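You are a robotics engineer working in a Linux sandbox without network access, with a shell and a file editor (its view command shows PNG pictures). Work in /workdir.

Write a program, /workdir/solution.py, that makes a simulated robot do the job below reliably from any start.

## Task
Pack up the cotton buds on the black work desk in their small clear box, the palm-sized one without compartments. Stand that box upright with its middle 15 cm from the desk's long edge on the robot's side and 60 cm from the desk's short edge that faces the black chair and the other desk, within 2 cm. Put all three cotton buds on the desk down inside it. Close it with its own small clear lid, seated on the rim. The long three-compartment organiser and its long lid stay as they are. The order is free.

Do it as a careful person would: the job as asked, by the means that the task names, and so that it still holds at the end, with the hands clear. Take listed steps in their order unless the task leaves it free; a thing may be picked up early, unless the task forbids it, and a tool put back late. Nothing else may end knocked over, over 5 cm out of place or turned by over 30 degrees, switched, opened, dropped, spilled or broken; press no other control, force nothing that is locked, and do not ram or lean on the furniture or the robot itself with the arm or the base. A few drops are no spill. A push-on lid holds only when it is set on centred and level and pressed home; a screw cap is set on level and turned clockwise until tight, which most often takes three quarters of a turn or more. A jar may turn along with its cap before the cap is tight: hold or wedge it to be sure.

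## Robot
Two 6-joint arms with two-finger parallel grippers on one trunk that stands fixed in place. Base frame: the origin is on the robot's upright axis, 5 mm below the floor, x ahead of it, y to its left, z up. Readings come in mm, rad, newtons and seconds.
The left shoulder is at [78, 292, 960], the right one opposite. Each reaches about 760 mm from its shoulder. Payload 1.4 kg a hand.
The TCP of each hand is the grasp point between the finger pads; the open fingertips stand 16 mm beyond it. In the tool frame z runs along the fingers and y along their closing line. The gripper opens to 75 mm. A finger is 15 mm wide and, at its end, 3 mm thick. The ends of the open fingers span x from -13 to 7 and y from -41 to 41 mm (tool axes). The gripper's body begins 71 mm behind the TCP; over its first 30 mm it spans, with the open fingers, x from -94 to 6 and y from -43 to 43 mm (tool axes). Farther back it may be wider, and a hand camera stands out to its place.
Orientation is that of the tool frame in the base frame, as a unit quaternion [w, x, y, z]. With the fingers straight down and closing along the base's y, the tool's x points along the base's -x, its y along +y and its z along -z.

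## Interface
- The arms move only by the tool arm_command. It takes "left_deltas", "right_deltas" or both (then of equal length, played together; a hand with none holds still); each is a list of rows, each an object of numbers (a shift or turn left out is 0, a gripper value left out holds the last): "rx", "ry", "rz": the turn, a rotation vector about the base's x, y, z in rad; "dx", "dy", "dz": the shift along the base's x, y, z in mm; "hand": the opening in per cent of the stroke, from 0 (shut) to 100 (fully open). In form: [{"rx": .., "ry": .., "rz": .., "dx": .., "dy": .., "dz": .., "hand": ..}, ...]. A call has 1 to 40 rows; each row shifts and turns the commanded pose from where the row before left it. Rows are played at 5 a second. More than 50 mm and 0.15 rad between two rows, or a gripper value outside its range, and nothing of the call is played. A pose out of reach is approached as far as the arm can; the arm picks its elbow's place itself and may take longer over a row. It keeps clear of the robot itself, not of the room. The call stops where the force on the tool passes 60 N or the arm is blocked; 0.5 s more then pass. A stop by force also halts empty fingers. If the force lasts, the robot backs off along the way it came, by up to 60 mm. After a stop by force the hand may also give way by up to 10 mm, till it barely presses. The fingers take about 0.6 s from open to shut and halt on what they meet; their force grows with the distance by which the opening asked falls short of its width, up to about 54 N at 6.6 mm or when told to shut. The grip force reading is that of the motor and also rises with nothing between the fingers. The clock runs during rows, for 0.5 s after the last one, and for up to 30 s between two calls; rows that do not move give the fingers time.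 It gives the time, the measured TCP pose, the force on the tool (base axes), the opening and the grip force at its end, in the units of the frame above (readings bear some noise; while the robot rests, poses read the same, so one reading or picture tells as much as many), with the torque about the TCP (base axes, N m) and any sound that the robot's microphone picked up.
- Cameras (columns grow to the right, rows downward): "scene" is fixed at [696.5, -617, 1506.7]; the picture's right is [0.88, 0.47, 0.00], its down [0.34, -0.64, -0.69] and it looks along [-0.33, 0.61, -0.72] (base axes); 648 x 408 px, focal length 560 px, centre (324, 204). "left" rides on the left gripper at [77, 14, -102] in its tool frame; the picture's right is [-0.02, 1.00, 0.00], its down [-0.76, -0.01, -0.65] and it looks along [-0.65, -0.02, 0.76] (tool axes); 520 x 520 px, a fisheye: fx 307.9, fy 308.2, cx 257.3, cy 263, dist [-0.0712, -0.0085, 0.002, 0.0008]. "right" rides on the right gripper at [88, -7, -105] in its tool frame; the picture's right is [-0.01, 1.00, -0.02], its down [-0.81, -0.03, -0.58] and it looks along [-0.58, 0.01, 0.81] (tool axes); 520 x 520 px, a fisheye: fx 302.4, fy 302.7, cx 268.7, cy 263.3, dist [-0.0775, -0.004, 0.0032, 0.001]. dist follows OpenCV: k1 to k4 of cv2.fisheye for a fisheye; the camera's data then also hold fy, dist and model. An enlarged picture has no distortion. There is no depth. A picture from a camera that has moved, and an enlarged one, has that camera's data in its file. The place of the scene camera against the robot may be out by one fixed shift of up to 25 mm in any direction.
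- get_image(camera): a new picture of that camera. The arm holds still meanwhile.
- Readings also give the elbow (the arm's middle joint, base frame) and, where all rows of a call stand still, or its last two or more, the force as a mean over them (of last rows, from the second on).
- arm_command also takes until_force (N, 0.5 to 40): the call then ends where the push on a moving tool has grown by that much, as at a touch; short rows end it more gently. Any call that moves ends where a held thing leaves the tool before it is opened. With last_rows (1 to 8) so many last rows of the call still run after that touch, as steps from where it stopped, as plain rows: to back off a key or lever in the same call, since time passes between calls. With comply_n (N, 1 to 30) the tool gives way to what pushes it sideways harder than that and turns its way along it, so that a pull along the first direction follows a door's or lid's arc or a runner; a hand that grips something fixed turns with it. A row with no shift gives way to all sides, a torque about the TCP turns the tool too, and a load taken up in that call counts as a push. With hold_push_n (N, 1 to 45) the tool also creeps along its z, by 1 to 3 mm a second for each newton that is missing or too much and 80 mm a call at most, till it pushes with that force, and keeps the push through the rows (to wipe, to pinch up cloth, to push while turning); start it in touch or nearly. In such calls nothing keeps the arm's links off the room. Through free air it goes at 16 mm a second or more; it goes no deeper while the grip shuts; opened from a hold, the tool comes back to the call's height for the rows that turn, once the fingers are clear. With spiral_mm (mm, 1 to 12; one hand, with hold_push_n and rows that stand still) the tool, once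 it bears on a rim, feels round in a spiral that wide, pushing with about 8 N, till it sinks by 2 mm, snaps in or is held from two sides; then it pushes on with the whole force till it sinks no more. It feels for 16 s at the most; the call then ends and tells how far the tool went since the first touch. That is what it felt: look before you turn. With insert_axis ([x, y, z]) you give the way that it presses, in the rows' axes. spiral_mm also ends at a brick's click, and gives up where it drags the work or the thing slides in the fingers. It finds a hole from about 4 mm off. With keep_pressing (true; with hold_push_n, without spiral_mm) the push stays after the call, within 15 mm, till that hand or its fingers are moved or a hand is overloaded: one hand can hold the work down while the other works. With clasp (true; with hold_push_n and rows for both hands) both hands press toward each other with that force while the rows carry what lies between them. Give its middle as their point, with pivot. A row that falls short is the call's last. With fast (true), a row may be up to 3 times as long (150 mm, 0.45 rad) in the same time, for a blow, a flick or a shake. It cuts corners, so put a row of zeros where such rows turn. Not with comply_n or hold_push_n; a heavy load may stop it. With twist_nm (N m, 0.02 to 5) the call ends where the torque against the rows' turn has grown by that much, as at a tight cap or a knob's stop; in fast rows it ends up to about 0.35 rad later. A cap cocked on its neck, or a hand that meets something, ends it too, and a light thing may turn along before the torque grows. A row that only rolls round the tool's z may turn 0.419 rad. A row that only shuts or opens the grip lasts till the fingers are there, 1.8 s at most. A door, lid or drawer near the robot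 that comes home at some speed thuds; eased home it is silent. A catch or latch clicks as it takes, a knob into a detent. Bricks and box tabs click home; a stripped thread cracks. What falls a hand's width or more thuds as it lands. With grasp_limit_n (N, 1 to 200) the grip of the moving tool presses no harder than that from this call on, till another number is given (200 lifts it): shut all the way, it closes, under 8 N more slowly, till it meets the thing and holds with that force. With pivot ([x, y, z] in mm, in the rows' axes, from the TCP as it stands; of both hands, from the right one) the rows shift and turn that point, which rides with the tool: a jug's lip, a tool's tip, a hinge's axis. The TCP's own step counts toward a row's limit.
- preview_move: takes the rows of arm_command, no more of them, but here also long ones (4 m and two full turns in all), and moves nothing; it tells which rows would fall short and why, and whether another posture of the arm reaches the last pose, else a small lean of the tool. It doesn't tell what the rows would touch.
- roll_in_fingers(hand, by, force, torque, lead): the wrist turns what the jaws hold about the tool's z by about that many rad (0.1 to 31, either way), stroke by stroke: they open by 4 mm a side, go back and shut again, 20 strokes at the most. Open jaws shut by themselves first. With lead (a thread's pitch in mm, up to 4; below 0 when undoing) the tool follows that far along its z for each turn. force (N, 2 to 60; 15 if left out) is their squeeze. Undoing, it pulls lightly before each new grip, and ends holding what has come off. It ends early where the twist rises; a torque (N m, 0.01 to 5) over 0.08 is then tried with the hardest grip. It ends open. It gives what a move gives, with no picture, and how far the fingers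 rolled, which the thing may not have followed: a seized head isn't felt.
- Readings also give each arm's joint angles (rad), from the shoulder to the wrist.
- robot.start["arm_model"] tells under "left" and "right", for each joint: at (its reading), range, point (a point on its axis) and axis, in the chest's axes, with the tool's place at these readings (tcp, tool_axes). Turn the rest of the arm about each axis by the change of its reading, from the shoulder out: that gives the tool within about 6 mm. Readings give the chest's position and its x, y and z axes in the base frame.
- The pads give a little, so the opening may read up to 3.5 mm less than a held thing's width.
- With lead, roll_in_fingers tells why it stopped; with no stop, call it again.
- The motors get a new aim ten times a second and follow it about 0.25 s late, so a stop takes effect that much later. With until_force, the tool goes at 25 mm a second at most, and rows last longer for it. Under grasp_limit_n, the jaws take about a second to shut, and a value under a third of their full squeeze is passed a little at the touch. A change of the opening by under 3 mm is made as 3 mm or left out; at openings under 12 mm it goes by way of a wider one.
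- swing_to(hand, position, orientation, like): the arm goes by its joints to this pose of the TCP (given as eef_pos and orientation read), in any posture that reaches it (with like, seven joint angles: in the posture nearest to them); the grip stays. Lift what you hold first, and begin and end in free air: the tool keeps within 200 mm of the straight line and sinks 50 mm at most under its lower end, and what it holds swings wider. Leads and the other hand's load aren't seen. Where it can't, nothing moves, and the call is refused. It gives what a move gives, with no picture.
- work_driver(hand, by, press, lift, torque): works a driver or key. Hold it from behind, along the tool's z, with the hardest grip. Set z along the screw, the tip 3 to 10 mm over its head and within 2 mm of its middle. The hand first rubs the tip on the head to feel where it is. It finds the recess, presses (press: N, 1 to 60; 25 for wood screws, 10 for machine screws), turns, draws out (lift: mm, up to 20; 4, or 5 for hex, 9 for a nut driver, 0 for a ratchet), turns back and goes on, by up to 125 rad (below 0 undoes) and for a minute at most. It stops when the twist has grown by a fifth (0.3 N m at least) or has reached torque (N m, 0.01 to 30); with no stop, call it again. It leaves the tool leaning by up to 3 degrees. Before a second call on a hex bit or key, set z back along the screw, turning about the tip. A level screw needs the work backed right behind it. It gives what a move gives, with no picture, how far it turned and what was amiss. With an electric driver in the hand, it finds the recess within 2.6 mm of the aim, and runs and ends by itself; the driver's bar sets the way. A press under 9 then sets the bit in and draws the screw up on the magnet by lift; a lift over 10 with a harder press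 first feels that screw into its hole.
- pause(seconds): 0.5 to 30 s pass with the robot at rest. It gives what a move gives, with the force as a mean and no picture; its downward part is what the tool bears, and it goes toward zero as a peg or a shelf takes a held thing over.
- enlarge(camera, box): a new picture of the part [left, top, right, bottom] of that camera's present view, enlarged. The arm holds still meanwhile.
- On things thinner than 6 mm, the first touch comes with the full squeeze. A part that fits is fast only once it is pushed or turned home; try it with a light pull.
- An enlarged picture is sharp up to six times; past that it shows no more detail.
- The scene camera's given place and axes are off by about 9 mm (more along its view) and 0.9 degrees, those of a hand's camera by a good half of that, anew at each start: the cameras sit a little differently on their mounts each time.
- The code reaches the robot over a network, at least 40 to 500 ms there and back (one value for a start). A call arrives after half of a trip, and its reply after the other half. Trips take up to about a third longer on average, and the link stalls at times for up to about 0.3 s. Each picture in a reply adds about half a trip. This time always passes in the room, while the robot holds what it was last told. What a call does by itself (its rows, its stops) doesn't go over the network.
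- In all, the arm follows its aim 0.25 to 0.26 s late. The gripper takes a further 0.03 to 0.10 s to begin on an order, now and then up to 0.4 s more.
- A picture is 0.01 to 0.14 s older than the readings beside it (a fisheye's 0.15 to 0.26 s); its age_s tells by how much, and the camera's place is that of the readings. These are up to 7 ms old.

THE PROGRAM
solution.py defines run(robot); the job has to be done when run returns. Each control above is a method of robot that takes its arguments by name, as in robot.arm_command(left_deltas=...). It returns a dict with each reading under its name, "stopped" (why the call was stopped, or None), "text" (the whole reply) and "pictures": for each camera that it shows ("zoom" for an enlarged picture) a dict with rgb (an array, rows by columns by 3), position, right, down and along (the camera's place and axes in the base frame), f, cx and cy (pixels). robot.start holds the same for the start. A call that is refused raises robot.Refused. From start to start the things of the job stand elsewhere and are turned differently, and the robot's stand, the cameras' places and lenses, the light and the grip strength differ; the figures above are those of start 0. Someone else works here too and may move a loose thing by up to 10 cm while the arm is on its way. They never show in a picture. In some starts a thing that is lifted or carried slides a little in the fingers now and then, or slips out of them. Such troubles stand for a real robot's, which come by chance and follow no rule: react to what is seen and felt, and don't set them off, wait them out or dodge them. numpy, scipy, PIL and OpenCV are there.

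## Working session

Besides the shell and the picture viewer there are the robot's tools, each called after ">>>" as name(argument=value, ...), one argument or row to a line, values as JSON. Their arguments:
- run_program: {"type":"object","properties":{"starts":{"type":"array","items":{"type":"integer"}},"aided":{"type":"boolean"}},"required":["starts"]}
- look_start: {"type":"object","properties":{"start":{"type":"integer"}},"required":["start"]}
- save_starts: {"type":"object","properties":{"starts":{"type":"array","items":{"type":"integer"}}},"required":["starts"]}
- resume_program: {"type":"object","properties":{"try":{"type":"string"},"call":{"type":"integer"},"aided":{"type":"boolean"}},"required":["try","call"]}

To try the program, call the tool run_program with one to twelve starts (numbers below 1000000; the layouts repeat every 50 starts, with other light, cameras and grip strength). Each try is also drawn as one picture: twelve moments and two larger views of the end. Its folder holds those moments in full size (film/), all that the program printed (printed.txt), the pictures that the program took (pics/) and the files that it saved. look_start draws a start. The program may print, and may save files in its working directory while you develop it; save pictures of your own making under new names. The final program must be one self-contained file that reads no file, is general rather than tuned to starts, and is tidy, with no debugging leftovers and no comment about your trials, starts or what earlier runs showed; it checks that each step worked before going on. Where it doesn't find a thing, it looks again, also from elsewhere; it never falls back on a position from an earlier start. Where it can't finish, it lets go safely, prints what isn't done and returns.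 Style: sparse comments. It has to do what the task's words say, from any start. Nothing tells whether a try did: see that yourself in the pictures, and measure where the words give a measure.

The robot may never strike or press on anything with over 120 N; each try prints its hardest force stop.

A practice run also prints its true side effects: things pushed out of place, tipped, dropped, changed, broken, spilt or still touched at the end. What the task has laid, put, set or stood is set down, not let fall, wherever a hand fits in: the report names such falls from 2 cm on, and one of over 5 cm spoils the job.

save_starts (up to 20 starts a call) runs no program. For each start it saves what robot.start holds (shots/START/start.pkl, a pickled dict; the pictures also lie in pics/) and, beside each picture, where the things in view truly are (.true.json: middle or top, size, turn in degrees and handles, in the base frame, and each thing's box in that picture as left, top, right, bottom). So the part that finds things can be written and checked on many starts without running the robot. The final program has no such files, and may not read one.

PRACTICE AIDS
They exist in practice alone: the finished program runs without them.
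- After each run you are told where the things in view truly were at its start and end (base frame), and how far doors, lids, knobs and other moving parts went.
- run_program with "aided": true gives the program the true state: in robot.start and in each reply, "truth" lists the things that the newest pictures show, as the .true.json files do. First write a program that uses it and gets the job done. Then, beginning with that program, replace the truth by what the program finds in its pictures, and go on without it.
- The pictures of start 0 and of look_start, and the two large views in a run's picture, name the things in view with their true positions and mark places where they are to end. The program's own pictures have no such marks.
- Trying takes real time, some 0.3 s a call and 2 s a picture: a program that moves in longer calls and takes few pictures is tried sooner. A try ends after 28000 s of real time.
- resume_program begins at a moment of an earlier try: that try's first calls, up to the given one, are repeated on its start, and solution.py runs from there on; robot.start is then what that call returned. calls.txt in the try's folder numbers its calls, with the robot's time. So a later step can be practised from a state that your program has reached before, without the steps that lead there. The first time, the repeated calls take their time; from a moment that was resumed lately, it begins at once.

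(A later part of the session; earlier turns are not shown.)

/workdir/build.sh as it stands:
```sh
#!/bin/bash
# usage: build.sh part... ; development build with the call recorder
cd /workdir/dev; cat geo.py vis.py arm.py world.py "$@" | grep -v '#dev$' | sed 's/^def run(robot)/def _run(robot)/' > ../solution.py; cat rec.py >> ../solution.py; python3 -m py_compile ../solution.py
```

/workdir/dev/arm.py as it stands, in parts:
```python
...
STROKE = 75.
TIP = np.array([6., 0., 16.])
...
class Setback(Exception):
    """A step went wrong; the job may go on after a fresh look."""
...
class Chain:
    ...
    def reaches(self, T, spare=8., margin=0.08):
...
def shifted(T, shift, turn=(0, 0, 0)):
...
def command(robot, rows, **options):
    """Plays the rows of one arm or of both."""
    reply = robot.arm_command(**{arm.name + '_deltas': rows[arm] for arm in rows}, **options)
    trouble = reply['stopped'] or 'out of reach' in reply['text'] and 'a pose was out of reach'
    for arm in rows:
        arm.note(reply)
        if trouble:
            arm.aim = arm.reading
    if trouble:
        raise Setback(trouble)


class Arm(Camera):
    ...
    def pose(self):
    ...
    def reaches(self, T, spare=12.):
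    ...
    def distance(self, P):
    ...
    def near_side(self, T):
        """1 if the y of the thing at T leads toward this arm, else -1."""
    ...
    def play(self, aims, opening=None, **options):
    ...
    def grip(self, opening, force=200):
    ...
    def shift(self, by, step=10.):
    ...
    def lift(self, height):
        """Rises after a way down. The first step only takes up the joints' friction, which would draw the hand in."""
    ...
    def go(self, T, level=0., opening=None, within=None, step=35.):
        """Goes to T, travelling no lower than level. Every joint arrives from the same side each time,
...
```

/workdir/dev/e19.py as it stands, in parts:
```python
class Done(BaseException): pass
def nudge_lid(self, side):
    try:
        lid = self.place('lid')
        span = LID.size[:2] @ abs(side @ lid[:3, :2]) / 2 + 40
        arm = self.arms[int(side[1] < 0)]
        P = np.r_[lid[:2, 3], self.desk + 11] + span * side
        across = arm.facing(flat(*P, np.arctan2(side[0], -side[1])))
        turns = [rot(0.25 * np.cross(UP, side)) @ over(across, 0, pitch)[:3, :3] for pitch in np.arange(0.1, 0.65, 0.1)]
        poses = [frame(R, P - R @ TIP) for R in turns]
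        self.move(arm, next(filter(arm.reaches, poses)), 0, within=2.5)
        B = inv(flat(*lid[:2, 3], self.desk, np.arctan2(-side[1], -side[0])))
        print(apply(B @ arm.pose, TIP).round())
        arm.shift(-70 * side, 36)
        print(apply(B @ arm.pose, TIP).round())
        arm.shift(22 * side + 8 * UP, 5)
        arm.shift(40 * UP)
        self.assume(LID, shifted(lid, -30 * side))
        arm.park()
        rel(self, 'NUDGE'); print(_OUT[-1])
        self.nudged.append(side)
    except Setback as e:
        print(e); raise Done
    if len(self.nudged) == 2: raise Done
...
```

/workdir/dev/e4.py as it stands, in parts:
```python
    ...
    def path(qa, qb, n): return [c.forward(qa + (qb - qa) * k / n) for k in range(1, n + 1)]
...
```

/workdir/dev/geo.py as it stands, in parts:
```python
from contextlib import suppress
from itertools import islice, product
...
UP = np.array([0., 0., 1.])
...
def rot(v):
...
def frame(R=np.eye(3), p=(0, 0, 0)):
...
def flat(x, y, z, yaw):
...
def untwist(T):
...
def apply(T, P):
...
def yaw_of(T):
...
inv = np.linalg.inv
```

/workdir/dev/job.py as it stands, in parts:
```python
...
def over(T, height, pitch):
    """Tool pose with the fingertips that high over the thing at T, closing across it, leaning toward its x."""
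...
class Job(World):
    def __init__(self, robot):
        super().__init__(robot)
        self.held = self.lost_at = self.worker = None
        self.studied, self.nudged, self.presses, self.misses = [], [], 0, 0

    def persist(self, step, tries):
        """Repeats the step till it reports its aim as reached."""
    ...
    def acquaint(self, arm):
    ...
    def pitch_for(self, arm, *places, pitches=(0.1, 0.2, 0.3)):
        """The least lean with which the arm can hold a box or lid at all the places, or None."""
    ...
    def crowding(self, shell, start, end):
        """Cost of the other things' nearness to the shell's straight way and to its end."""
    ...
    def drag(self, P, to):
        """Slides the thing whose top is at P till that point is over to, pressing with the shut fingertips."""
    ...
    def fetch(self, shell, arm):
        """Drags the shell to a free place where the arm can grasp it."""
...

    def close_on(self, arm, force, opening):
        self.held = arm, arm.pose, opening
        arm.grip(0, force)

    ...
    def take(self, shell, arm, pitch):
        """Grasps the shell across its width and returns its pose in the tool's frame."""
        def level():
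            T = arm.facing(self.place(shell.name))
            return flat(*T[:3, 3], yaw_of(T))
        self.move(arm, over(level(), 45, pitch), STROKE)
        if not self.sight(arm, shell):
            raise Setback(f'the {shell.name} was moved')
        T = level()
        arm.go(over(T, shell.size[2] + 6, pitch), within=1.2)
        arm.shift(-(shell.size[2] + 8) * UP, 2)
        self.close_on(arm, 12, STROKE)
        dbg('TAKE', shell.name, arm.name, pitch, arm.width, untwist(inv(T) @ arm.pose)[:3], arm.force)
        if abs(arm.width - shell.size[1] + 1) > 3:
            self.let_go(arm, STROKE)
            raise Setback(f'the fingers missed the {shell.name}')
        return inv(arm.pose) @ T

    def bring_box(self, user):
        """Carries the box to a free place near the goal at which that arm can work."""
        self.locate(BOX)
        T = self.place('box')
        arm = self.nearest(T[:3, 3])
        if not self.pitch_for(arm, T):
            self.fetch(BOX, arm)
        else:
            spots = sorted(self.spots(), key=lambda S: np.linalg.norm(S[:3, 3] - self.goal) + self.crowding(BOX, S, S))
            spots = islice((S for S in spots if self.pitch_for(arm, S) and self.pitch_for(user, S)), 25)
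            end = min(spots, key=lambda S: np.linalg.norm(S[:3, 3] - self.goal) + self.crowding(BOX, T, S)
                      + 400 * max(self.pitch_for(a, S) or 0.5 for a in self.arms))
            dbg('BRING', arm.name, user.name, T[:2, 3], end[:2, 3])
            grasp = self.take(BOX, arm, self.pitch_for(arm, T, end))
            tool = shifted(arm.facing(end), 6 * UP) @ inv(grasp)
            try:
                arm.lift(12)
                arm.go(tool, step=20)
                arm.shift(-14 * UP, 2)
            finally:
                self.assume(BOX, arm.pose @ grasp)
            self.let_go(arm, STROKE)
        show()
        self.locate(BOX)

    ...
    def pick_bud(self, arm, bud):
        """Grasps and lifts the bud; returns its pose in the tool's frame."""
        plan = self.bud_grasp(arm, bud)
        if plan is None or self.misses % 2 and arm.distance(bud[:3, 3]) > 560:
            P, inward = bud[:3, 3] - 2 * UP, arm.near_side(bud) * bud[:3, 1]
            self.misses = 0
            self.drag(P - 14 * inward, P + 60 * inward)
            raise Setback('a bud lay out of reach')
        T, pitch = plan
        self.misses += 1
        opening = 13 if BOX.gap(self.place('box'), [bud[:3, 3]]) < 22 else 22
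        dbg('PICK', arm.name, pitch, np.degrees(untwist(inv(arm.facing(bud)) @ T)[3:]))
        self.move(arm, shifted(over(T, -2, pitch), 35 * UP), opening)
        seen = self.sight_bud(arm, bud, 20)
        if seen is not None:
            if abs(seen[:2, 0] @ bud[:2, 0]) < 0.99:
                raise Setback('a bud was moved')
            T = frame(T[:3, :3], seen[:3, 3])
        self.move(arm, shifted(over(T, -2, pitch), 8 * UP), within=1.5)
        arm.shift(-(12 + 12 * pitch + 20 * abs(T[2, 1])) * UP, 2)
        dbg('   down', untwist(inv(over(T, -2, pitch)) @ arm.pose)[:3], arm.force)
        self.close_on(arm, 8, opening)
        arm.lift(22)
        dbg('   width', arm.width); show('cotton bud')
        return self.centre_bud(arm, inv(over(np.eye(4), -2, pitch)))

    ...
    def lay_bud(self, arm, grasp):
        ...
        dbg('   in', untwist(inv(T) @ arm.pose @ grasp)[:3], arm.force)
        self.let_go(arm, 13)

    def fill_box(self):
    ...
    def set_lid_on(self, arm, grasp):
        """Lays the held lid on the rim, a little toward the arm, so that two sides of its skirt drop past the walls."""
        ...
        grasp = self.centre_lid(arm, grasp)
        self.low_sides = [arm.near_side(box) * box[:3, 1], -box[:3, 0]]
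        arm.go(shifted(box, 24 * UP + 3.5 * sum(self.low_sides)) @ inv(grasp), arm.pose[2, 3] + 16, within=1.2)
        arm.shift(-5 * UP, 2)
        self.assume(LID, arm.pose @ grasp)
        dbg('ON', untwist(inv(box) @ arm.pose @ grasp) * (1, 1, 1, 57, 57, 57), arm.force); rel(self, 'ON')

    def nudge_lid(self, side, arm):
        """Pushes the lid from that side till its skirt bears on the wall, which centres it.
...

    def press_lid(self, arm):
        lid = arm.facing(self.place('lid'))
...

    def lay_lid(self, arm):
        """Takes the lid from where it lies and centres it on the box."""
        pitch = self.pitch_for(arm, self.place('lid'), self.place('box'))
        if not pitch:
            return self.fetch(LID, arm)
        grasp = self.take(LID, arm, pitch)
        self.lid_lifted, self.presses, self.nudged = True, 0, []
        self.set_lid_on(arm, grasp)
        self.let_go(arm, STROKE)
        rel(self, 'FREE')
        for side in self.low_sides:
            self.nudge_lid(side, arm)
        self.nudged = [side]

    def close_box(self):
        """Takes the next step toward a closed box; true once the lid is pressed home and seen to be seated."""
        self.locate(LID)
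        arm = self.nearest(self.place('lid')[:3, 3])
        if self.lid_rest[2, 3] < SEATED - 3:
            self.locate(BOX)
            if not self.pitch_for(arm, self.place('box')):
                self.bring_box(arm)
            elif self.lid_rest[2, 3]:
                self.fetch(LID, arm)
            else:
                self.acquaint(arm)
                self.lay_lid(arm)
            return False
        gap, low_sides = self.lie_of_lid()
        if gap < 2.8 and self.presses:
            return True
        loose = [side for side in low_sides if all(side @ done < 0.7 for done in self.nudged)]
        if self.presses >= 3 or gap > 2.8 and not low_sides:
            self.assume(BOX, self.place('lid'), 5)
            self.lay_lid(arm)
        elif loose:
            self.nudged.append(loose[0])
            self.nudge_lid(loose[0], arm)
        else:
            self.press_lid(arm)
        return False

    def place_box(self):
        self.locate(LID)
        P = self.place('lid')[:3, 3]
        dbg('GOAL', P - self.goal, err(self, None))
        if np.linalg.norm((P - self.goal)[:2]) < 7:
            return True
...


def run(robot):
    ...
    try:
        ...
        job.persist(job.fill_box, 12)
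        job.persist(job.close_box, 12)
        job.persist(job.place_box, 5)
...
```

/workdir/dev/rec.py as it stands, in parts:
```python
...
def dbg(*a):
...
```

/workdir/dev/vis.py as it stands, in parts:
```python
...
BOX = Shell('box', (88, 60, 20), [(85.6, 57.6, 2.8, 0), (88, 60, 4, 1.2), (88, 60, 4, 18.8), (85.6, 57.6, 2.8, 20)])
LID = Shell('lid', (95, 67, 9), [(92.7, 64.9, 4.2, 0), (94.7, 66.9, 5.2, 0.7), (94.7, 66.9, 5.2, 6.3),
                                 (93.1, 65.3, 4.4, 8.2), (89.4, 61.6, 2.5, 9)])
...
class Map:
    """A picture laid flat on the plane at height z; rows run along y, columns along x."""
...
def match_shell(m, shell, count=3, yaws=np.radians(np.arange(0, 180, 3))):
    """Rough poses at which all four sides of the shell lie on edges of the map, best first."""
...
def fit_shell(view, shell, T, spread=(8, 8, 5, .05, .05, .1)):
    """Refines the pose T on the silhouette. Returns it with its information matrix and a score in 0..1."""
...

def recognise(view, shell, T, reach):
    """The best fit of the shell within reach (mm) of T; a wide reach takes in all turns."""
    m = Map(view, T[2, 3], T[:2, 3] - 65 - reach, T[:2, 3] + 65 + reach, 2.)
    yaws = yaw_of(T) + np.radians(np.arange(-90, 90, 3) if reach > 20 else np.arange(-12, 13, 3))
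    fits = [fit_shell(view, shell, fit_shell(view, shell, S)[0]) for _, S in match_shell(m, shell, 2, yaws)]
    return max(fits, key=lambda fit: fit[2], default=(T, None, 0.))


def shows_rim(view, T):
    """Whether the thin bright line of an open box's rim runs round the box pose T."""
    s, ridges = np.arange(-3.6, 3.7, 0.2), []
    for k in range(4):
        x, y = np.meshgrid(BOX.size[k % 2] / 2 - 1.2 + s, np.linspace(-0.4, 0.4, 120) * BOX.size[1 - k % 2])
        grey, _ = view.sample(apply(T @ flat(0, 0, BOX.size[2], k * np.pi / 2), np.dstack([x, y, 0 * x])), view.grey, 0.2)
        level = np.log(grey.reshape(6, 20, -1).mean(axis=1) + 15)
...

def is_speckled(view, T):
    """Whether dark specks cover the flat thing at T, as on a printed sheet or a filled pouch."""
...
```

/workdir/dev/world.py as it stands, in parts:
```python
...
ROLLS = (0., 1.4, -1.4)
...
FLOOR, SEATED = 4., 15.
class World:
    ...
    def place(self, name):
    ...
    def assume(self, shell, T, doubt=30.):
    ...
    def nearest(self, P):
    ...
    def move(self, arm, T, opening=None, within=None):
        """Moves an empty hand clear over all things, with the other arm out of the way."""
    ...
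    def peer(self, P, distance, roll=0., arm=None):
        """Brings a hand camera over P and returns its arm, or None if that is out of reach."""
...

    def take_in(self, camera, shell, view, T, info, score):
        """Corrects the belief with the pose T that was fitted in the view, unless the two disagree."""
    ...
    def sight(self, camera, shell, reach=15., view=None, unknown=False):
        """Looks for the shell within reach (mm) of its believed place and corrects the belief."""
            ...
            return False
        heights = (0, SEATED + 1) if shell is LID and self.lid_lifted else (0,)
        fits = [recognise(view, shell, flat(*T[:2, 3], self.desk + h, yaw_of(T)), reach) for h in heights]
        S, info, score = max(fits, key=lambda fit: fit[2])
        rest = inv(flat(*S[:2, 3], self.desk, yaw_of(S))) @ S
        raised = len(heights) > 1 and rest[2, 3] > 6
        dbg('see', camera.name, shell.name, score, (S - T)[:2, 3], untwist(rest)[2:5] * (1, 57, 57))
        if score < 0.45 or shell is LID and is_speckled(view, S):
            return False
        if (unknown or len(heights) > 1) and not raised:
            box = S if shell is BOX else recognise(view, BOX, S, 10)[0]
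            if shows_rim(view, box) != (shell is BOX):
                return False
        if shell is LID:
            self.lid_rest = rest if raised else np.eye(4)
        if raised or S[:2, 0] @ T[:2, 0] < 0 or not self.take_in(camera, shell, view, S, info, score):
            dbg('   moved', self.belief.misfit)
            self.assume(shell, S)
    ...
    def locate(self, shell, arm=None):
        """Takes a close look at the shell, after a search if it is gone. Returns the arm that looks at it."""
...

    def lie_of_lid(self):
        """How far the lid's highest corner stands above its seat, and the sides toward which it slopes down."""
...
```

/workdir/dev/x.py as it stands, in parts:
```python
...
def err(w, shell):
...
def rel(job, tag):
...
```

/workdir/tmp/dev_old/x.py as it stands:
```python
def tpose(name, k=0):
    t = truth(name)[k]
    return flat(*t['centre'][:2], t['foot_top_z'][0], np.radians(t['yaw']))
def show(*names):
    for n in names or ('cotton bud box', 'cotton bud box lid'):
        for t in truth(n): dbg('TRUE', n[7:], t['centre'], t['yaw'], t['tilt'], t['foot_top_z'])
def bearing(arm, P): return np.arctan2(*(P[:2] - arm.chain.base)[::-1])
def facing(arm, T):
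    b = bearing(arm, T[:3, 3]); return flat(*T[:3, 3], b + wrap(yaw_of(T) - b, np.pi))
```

```bash
cd /workdir && cp dev/job.py tmp/job_035.py && python3 - <<'EOF'
def sub(path, pairs):
    s=open(path).read()
    for a,b in pairs:
        assert s.count(a)==1,(path,a,s.count(a))
        s=s.replace(a,b)
    open(path,'w').write(s)
def swap(path,a,b,new):
    s=open(path).read(); i=s.index(a); j=s.index(b,i) if b else len(s); open(path,'w').write(s[:i]+new+s[j:])
open('tmp/ed.py','w').write('''
def sub(path, pairs):
    s=open(path).read()
    for a,b in pairs:
        assert s.count(a)==1,(path,a,s.count(a))
        s=s.replace(a,b)
    open(path,'w').write(s)
def swap(path,a,b,new):
    s=open(path).read(); i=s.index(a); j=s.index(b,i) if b else len(s); open(path,'w').write(s[:i]+new+s[j:])
''')
sub('dev/geo.py',[("from contextlib","import re\nfrom contextlib")])
sub('dev/arm.py',[("""    trouble = reply['stopped'] or 'out of reach' in reply['text'] and 'a pose was out of reach'
""","""    short = max(map(float, re.findall(r'short by ([\\d.]+) mm', reply['text'])), default=0)
    trouble = reply['stopped'] or short > 5 and 'a pose was out of reach'
""")])
swap('dev/vis.py','def recognise','def shows_rim','''def recognise(view, shell, T, reach):
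    """The best convincing fit of the shell within reach (mm) of T, or None. A wide reach takes in all turns."""
    m = Map(view, T[2, 3], T[:2, 3] - 65 - reach, T[:2, 3] + 65 + reach, 2.)
    yaws = yaw_of(T) + np.radians(np.arange(-90, 90, 3) if reach > 20 else np.arange(-12, 13, 3))
    fits = []
    for match, S in match_shell(m, shell, 2, yaws) + [(0., T)]:
        fit = fit_shell(view, shell, fit_shell(view, shell, S)[0])
        dbg('   fit', match, fit[2])
        if fit[2] + 0.55 * max(0, match - 0.6) > 0.58:
            fits.append(fit)
    return max(fits, key=lambda fit: fit[2], default=None)


''')
swap('dev/world.py',"        heights = (0, SEATED + 1)","        if shell is LID:\n            self.lid_rest",'''        heights = (0, SEATED + 1) if shell is LID and self.lid_lifted else (0,)
        fits = [recognise(view, shell, flat(*T[:2, 3], self.desk + h, yaw_of(T)), reach) for h in heights]
        if not any(fits):
            dbg('see', camera.name, shell.name, 'NOT')
            return False
        S, info, score = max(filter(None, fits), key=lambda fit: fit[2])
        rest = inv(flat(*S[:2, 3], self.desk, yaw_of(S))) @ S
        raised = len(heights) > 1 and rest[2, 3] > 6
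        dbg('see', camera.name, shell.name, score, (S - T)[:2, 3], untwist(rest)[2:5] * (1, 57, 57))
        if shell is LID and is_speckled(view, S):
            return False
        if (unknown or len(heights) > 1) and not raised:
            box = fit_shell(view, BOX, S)[0] if shell is BOX else (recognise(view, BOX, S, 10) or [S])[0]
            if shows_rim(view, box) != (shell is BOX):
                return False
''')
EOF
grep -h -B1 "rim 0" runs/035*/dbg.txt runs/031*/dbg.txt | grep -A1 "see.*lid" | grep -v "^--" | paste - - | sed 's/  */ /g' | awk '{print $5, $NF}' | tr '\n' ';'
```

```text
0.73 0.19;0.74 0.31;0.62 0.23;0.74 0.01;0.8 0.0;0.57 0.17;0.74 0.25;0.75 0.29;0.67 0.0;0.58 0.25;0.75 0.35;0.72 0.26;0.77 0.0;0.73 0.19;0.78 0.35;0.78 0.23;0.67 0.01;0.72 0.19;0.73 0.31;0.6 0.23;0.73 0.01;0.89 0.0;0.58 0.19;0.75 0.25;0.76 0.29;0.68 0.24;0.55 0.23;0.7 0.22;0.47 0.03;0.56 0.21;0.72 0.26;0.74 0.3;
```

```bash
cd /workdir && python3 - <<'EOF'
import sys; sys.path.insert(0,'tmp')
from ed import *
sub('dev/world.py',[("box = fit_shell(view, BOX, S)[0] if shell is BOX","box = S if shell is BOX")])
swap('dev/world.py',"    def lie_of_lid",None,'''    def lie_of_lid(self, arm):
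        """How far the lid's highest corner stands above its seat, and the sides toward which it slopes down."""
        seen = []
        for roll in ROLLS:
            if self.peer(self.place('lid')[:3, 3], 190, roll, arm) and self.sight(arm, LID, 6) and self.lid_rest[2, 3]:
                lid = self.place('lid')
                heights = apply(lid, LID.footprint)[:, 2] - self.desk
                seen.append((heights.max() - min(SEATED, heights.min() + 0.5), *lid[:3, 2]))
        if len(seen) < 2:
            raise Setback('the lid was lost from sight')
        gap, *normal = np.median(seen, axis=0)
        dbg('LIE', np.array(seen)[:, 0], np.array(normal) * 57)
        sides = [rot(UP * (yaw_of(lid) + k * np.pi / 2))[:, 0] for k in (1, 3, 0, 2)]
        return gap, [side for side in sides if side @ normal > 0.03]
''')
swap('dev/job.py',"    def close_on","    def take",'''    def close_on(self, arm, width, force):
        """Shuts the fingers on a thing that wide; where they drag on the desk, the hand eases off."""
        self.held = arm, arm.pose, min(arm.width, STROKE)
        for _ in range(3):
            arm.grip(0, force)
            if arm.width < width + 2:
                break
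            dbg('EASE', arm.width)
            arm.shift(5 * UP)

    def let_go(self, arm, opening):
        arm.grip(opening)
        self.held = None
        arm.lift(35)

    def put_back(self):
        """Sets what a hand may still hold down where it was taken up."""
        if self.held:
            arm, origin, opening = self.held
            arm.lift(max(0, origin[2, 3] + 32 - arm.pose[2, 3]))
            arm.go(shifted(origin, 6 * UP), origin[2, 3] + 40)
            arm.shift(-6 * UP, 2)
            self.let_go(arm, opening)

''')
sub('dev/job.py',[("self.close_on(arm, 12, STROKE)","self.close_on(arm, shell.size[1], 12)"),("self.close_on(arm, 8, opening)","self.close_on(arm, 4, 16)"),
("""    def bring_box(self, user):
        \"\"\"Carries the box to a free place near the goal at which that arm can work.\"\"\"
""","""    def bring_box(self, *users):
        \"\"\"Carries the box to a free place that is handy for these arms, and within the first one's reach.\"\"\"
        def cost(start, end):
            stretch = max(380, *(user.distance(end[:3, 3]) for user in users))
            return stretch + 0.3 * np.linalg.norm(end[:3, 3] - self.goal) + self.crowding(BOX, start, end)
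"""),
("""            spots = sorted(self.spots(), key=lambda S: np.linalg.norm(S[:3, 3] - self.goal) + self.crowding(BOX, S, S))
            spots = islice((S for S in spots if self.pitch_for(arm, S) and self.pitch_for(user, S)), 25)
            end = min(spots, key=lambda S: np.linalg.norm(S[:3, 3] - self.goal) + self.crowding(BOX, T, S)
                      + 400 * max(self.pitch_for(a, S) or 0.5 for a in self.arms))
            dbg('BRING', arm.name, user.name, T[:2, 3], end[:2, 3])
""","""            spots = sorted(self.spots(), key=lambda S: cost(S, S))
            spots = islice((S for S in spots if self.pitch_for(arm, T, S) and self.pitch_for(users[0], S)), 25)
            end = min(spots, key=lambda S: cost(T, S))
            dbg('BRING', arm.name, users[0].name, T[:2, 3], end[:2, 3])
"""),
("""        if plan is None or self.misses % 2 and arm.distance(bud[:3, 3]) > 560:
            P, inward = bud[:3, 3] - 2 * UP, arm.near_side(bud) * bud[:3, 1]
            self.misses = 0
            self.drag(P - 14 * inward, P + 60 * inward)
            raise Setback('a bud lay out of reach')
""","""        if plan is None or self.misses and arm.distance(bud[:3, 3]) > 560:
            P, inward = bud[:3, 3] - 2 * UP, arm.near_side(bud) * bud[:3, 1]
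            self.misses = 0
            self.drag(P - 14 * inward, P + 60 * inward)
            raise Setback('a bud lay out of reach')
"""),
("""        self.misses += 1
        opening""","""        depth = 12 + 12 * pitch + 20 * abs(T[2, 1]) + 3 * (self.misses % 3)
        self.misses += 1
        opening"""),
("arm.shift(-(12 + 12 * pitch + 20 * abs(T[2, 1])) * UP, 2)","arm.shift(-depth * UP, 2)"),
("""        self.let_go(arm, 13)
""","""        if (arm.pose @ grasp)[2, 3] > self.desk + 15:
            raise Setback('the bud did not go into the box')
        self.let_go(arm, 13)
"""),
("""            self.worker = None
            self.bring_box(arm)""","""            self.worker = None
            self.bring_box(arm, *self.arms)"""),
("GOAL', P - self.goal, err(self, None))\n        if np.linalg.norm((P - self.goal)[:2]) < 7","GOAL', P - self.goal, err(self, None))\n        if np.linalg.norm((P - self.goal)[:2]) < 6"),
("self.held = self.lost_at = self.worker = None","self.held = self.lost_at = self.worker = self.brought_to = None"),
])
swap('dev/job.py',"    def nudge_lid","    def press_lid",'''    def nudge_lid(self, side):
        """Pushes the lid from that side till its skirt bears on the wall, which centres it.
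        The push is brisk, so that the light box stays behind for that long."""
        lid = self.place('lid')
        P = np.r_[lid[:2, 3], self.desk + 11] + side * (LID.size[:2] @ abs(side @ lid[:3, :2]) / 2 + 70)
        self.nudged = [side]
        for arm, pitch in product(sorted(self.arms, key=lambda arm: arm is not self.worker), np.arange(0.1, 0.65, 0.1)):
            across = arm.facing(flat(*P, np.arctan2(side[0], -side[1])))
            R = rot(0.25 * np.cross(UP, side)) @ over(across, 0, pitch)[:3, :3]
            start = frame(R, P - R @ TIP)
            if arm.reaches(start) and arm.reaches(shifted(start, -110 * side)):
                self.move(arm, start, 0, within=2.5)
                self.assume(LID, shifted(lid, -42 * side))
                arm.play([shifted(arm.aim, -way * side) for way in (55, 110, 110)], fast=True)
                dbg('   pushed', arm.name, pitch, apply(arm.pose, TIP)[2] - self.desk)
                arm.shift(22 * side + 8 * UP, 5)
                arm.shift(40 * UP)
                rel(self, 'NUDGE')
                return
        dbg('NUDGE unreachable')

''')
swap('dev/job.py',"    def lay_lid","    def place_box",'''    def lay_lid(self, arm):
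        """Takes the lid from where it lies and centres it on the box."""
        grasp = self.take(LID, arm, self.pitch_for(arm, self.place('lid'), self.place('box')) or 0.45)
        self.lid_lifted, self.worker, self.presses, self.nudges = True, arm, 0, 0
        low_sides = self.set_lid_on(arm, grasp)
        self.let_go(arm, STROKE)
        rel(self, 'FREE')
        for side in low_sides:
            self.nudge_lid(side)

    def cover_box(self):
        """Takes the next step toward getting the lid off the desk and onto the box."""
        arm = self.nearest(self.place('lid')[:3, 3])
        self.locate(BOX)
        box = self.place('box')
        if not self.pitch_for(arm, box) or arm.distance(box[:3, 3]) > 440 and self.brought_to is not arm:
            self.bring_box(arm)
            self.brought_to = self.nearest(box[:3, 3])
        elif self.lid_rest[2, 3] or not self.pitch_for(arm, self.place('lid'), box):
            self.fetch(LID, arm)
        else:
            self.acquaint(arm)
            self.lay_lid(arm)

    def close_box(self):
        """Takes the next step toward a closed box; true once the lid is pressed home and seen to be seated."""
        arm = self.locate(LID, self.worker if self.lid_lifted else None)
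        if self.lid_rest[2, 3] < SEATED - 3:
            self.cover_box()
            return False
        gap, low_sides = self.lie_of_lid(arm)
        if gap < 2.8 and self.presses:
            return True
        loose = [side for side in low_sides if all(side @ done < 0.7 for done in self.nudged)]
        if self.presses >= 2 or gap > 2.8 and not low_sides:
            self.assume(BOX, self.place('lid'), 5)
            self.lay_lid(arm)
        elif loose and self.nudges < 3:
            self.nudges += 1
            self.nudge_lid(loose[0])
        else:
            self.press_lid(arm)
        return False

''')
sub('dev/job.py',[("self.low_sides = [arm","low_sides = [arm"),("sum(self.low_sides)","sum(low_sides)"),("rel(self, 'ON')\n","rel(self, 'ON')\n        return low_sides\n"),
("self.studied, self.nudged, self.presses, self.misses = [], [], 0, 0","self.studied, self.nudged = [], []\n        self.presses = self.nudges = self.misses = 0"),
("job.persist(job.close_box, 12)","job.persist(job.close_box, 16)")])
EOF
./build.sh x.py job.py
```

```text
(no output)
```

>>> run_program(
  starts=[4,9,2,8,14],
  aided=true,
)

```text
start 4: the program ran to its end; ended at 564 s after 236 calls; force stops 0; side effects: none; picture: runs/036_start4/film.png
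truly, at the start (base frame, mm): cotton bud box middle [416.0, -318.0, 758.0], turned -1.0 degrees; work desk top [682.0, 13.0, 748.0], turned -94.0 degrees; cotton bud middle [376.0, 94.0, 750.0], turned 142.0 degrees; cotton bud middle [397.0, -155.0, 750.0], turned -81.0 degrees; cotton bud middle [591.0, 96.0, 750.0], turned 161.0 degrees; cotton bud box lid middle [589.0, -108.0, 752.0], turned 150.0 degrees; nail sticker sheet middle [668.0, -352.0, 748.0], its own corners [[643.0, -396.0, 748.0], [704.0, -388.0, 748.0], [694.0, -307.0, 748.0], [632.0, -315.0, 748.0]], 100% lying open
truly, at the end (base frame, mm): cotton bud box middle [482.0, 15.0, 758.0], turned -5.0 degrees; work desk top [682.0, 13.0, 748.0], turned -94.0 degrees; cotton bud middle [477.0, -9.0, 754.0], turned 175.0 degrees; cotton bud middle [478.0, 12.0, 754.0], turned 171.0 degrees; cotton bud middle [478.0, 5.0, 754.0], turned 175.0 degrees; cotton bud box lid middle [482.0, 15.0, 767.0], turned 176.0 degrees; sixty second key middle [671.0, 469.0, 838.0], slid to -0.0 (shut 0.0, open 2.0); thirty second key middle [676.0, 553.0, 838.0], slid to -0.0 (shut 0.0, open 2.0); practice tile middle [638.0, 315.0, 753.0], turned -51.0 degrees
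truly, parts that move: sixty second key slides from 0 (shut) to 2 (open) mm: -0 at the start, -0 to -0 on the way, -0 at the end; thirty second key slides from 0 (shut) to 2 (open) mm: -0 at the start, -0 to -0 on the way, -0 at the end
VERDICT goal [ 6. -6.] buds 3 lid [0. 0. 9.] 0 setbacks 0 sets 1 presses 1

start 9: the program ran to its end; ended at 634 s after 241 calls; force stops 1, the hardest at 60 N; side effects: none; picture: runs/036_start9/film.png
truly, at the start (base frame, mm): cotton bud box middle [376.0, -143.0, 758.0], turned -1.0 degrees; work desk top [652.0, 134.0, 748.0], turned -86.0 degrees; cotton bud middle [318.0, 172.0, 750.0], turned -79.0 degrees; cotton bud middle [338.0, 47.0, 750.0], turned 167.0 degrees; cotton bud middle [386.0, 288.0, 750.0], turned -74.0 degrees; cotton bud box lid middle [616.0, -107.0, 752.0], turned 23.0 degrees
truly, at the end (base frame, mm): cotton bud box middle [449.0, 107.0, 758.0], turned 1.0 degrees; work desk top [652.0, 134.0, 748.0], turned -86.0 degrees; cotton bud middle [445.0, 90.0, 754.0], turned 1.0 degrees; cotton bud middle [445.0, 114.0, 754.0], turned 180.0 degrees; cotton bud middle [445.0, 104.0, 754.0], turned 2.0 degrees; cotton bud box lid middle [450.0, 108.0, 767.0], turned 1.0 degrees; sixty second key middle [582.0, 585.0, 838.0], slid to -0.0 (shut 0.0, open 2.0); thirty second key middle [576.0, 669.0, 838.0], slid to -0.0 (shut 0.0, open 2.0); practice tile middle [610.0, 432.0, 753.0], turned 49.0 degrees; nail lamp middle [613.0, 629.0, 793.0], turned -86.0 degrees
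truly, parts that move: sixty second key slides from 0 (shut) to 2 (open) mm: -0 at the start, -0 to -0 on the way, -0 at the end; thirty second key slides from 0 (shut) to 2 (open) mm: -0 at the start, -0 to -0 on the way, -0 at the end
VERDICT goal [ 2. -6.] buds 3 lid [1. 1. 9.] 0 setbacks 1 sets 1 presses 1

start 2: the program ran to its end; ended at 772 s after 311 calls; force stops 0; side effects: tile white was pushed out of place; picture: runs/036_start2/film.png
truly, at the start (base frame, mm): cotton bud box middle [471.0, -126.0, 762.0], turned -2.0 degrees; work desk top [710.0, -6.0, 752.0], turned -92.0 degrees; cotton bud middle [387.0, 225.0, 754.0], turned -58.0 degrees; cotton bud middle [397.0, 28.0, 754.0], turned 155.0 degrees; cotton bud middle [637.0, 214.0, 754.0], turned -149.0 degrees; cotton bud box lid middle [674.0, -108.0, 757.0], turned -126.0 degrees
truly, at the end (base frame, mm): cotton bud box middle [502.0, -6.0, 762.0], turned 0.0 degrees; work desk top [710.0, -6.0, 752.0], turned -92.0 degrees; cotton bud middle [498.0, -16.0, 758.0], turned -1.0 degrees; cotton bud middle [498.0, 1.0, 758.0], turned 180.0 degrees; cotton bud middle [498.0, -7.0, 758.0], turned -179.0 degrees; cotton bud box lid middle [502.0, -7.0, 772.0], turned 180.0 degrees; sixty second key middle [688.0, 450.0, 842.0], slid to -0.0 (shut 0.0, open 2.0); thirty second key middle [692.0, 534.0, 842.0], slid to -0.0 (shut 0.0, open 2.0)
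truly, parts that move: sixty second key slides from 0 (shut) to 2 (open) mm: -0 at the start, -0 to -0 on the way, -0 at the end; thirty second key slides from 0 (shut) to 2 (open) mm: -0 at the start, -0 to -0 on the way, -0 at the end
VERDICT goal [-2. -1.] buds 3 lid [ 0. -1. 10.] 0 setbacks 2 sets 1 presses 1

start 8: the program ran to its end; ended at 759 s after 306 calls; force stops 1, the hardest at 60 N; side effects: none; picture: runs/036_start8/film.png
truly, at the start (base frame, mm): cotton bud box middle [441.0, -249.0, 758.0], turned 0.0 degrees; work desk top [706.0, 50.0, 748.0], turned -89.0 degrees; cotton bud middle [407.0, 234.0, 750.0], turned -3.0 degrees; cotton bud middle [435.0, -169.0, 750.0], turned -131.0 degrees; cotton bud middle [684.0, 153.0, 750.0], turned -81.0 degrees; cotton bud box lid middle [670.0, -28.0, 753.0], turned -104.0 degrees
truly, at the end (base frame, mm): cotton bud box middle [503.0, 30.0, 758.0], turned -7.0 degrees; work desk top [706.0, 50.0, 748.0], turned -89.0 degrees; cotton bud middle [498.0, 7.0, 754.0], turned -7.0 degrees; cotton bud middle [500.0, 35.0, 754.0], turned 173.0 degrees; cotton bud middle [498.0, 24.0, 754.0], turned -6.0 degrees; cotton bud box lid middle [504.0, 31.0, 768.0], turned 173.0 degrees; sixty second key middle [662.0, 504.0, 838.0], slid to -0.0 (shut 0.0, open 2.0); thirty second key middle [661.0, 588.0, 838.0], slid to -0.0 (shut 0.0, open 2.0)
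truly, parts that move: sixty second key slides from 0 (shut) to 2 (open) mm: -0 at the start, -0 to -0 on the way, -0 at the end; thirty second key slides from 0 (shut) to 2 (open) mm: -0 at the start, -0 to -0 on the way, -0 at the end
VERDICT goal [  3. -10.] buds 3 lid [ 1.  1. 10.] 0 setbacks 3 sets 1 presses 1

start 14: the program ran to its end; ended at 649 s after 259 calls; force stops 0; side effects: none; picture: runs/036_start14/film.png
truly, at the start (base frame, mm): cotton bud box middle [402.0, -243.0, 768.0], turned 0.0 degrees; work desk top [736.0, 21.0, 758.0], turned -95.0 degrees; cotton bud middle [602.0, 231.0, 760.0], turned 131.0 degrees; cotton bud middle [432.0, -44.0, 760.0], turned 15.0 degrees; cotton bud middle [568.0, 172.0, 760.0], turned -10.0 degrees; cotton bud box lid middle [676.0, -178.0, 762.0], turned -117.0 degrees; nail sticker sheet middle [711.0, -342.0, 758.0], its own corners [[685.0, -386.0, 758.0], [746.0, -380.0, 758.0], [738.0, -299.0, 758.0], [677.0, -305.0, 758.0]], 100% lying open
truly, at the end (base frame, mm): cotton bud box middle [531.0, 32.0, 768.0], turned -12.0 degrees; work desk top [736.0, 21.0, 758.0], turned -95.0 degrees; cotton bud middle [526.0, 25.0, 764.0], turned 168.0 degrees; cotton bud middle [528.0, 38.0, 764.0], turned -12.0 degrees; cotton bud middle [522.0, 11.0, 764.0], turned -12.0 degrees; cotton bud box lid middle [531.0, 32.0, 777.0], turned 168.0 degrees
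truly, parts that move: sixty second key slides from 0 (shut) to 2 (open) mm: -0 at the start, -0 to -0 on the way, -0 at the end; thirty second key slides from 0 (shut) to 2 (open) mm: -0 at the start, -0 to -0 on the way, -0 at the end
VERDICT goal [ 1. -0.] buds 3 lid [0. 0. 9.] 0 setbacks 0 sets 1 presses 1
```

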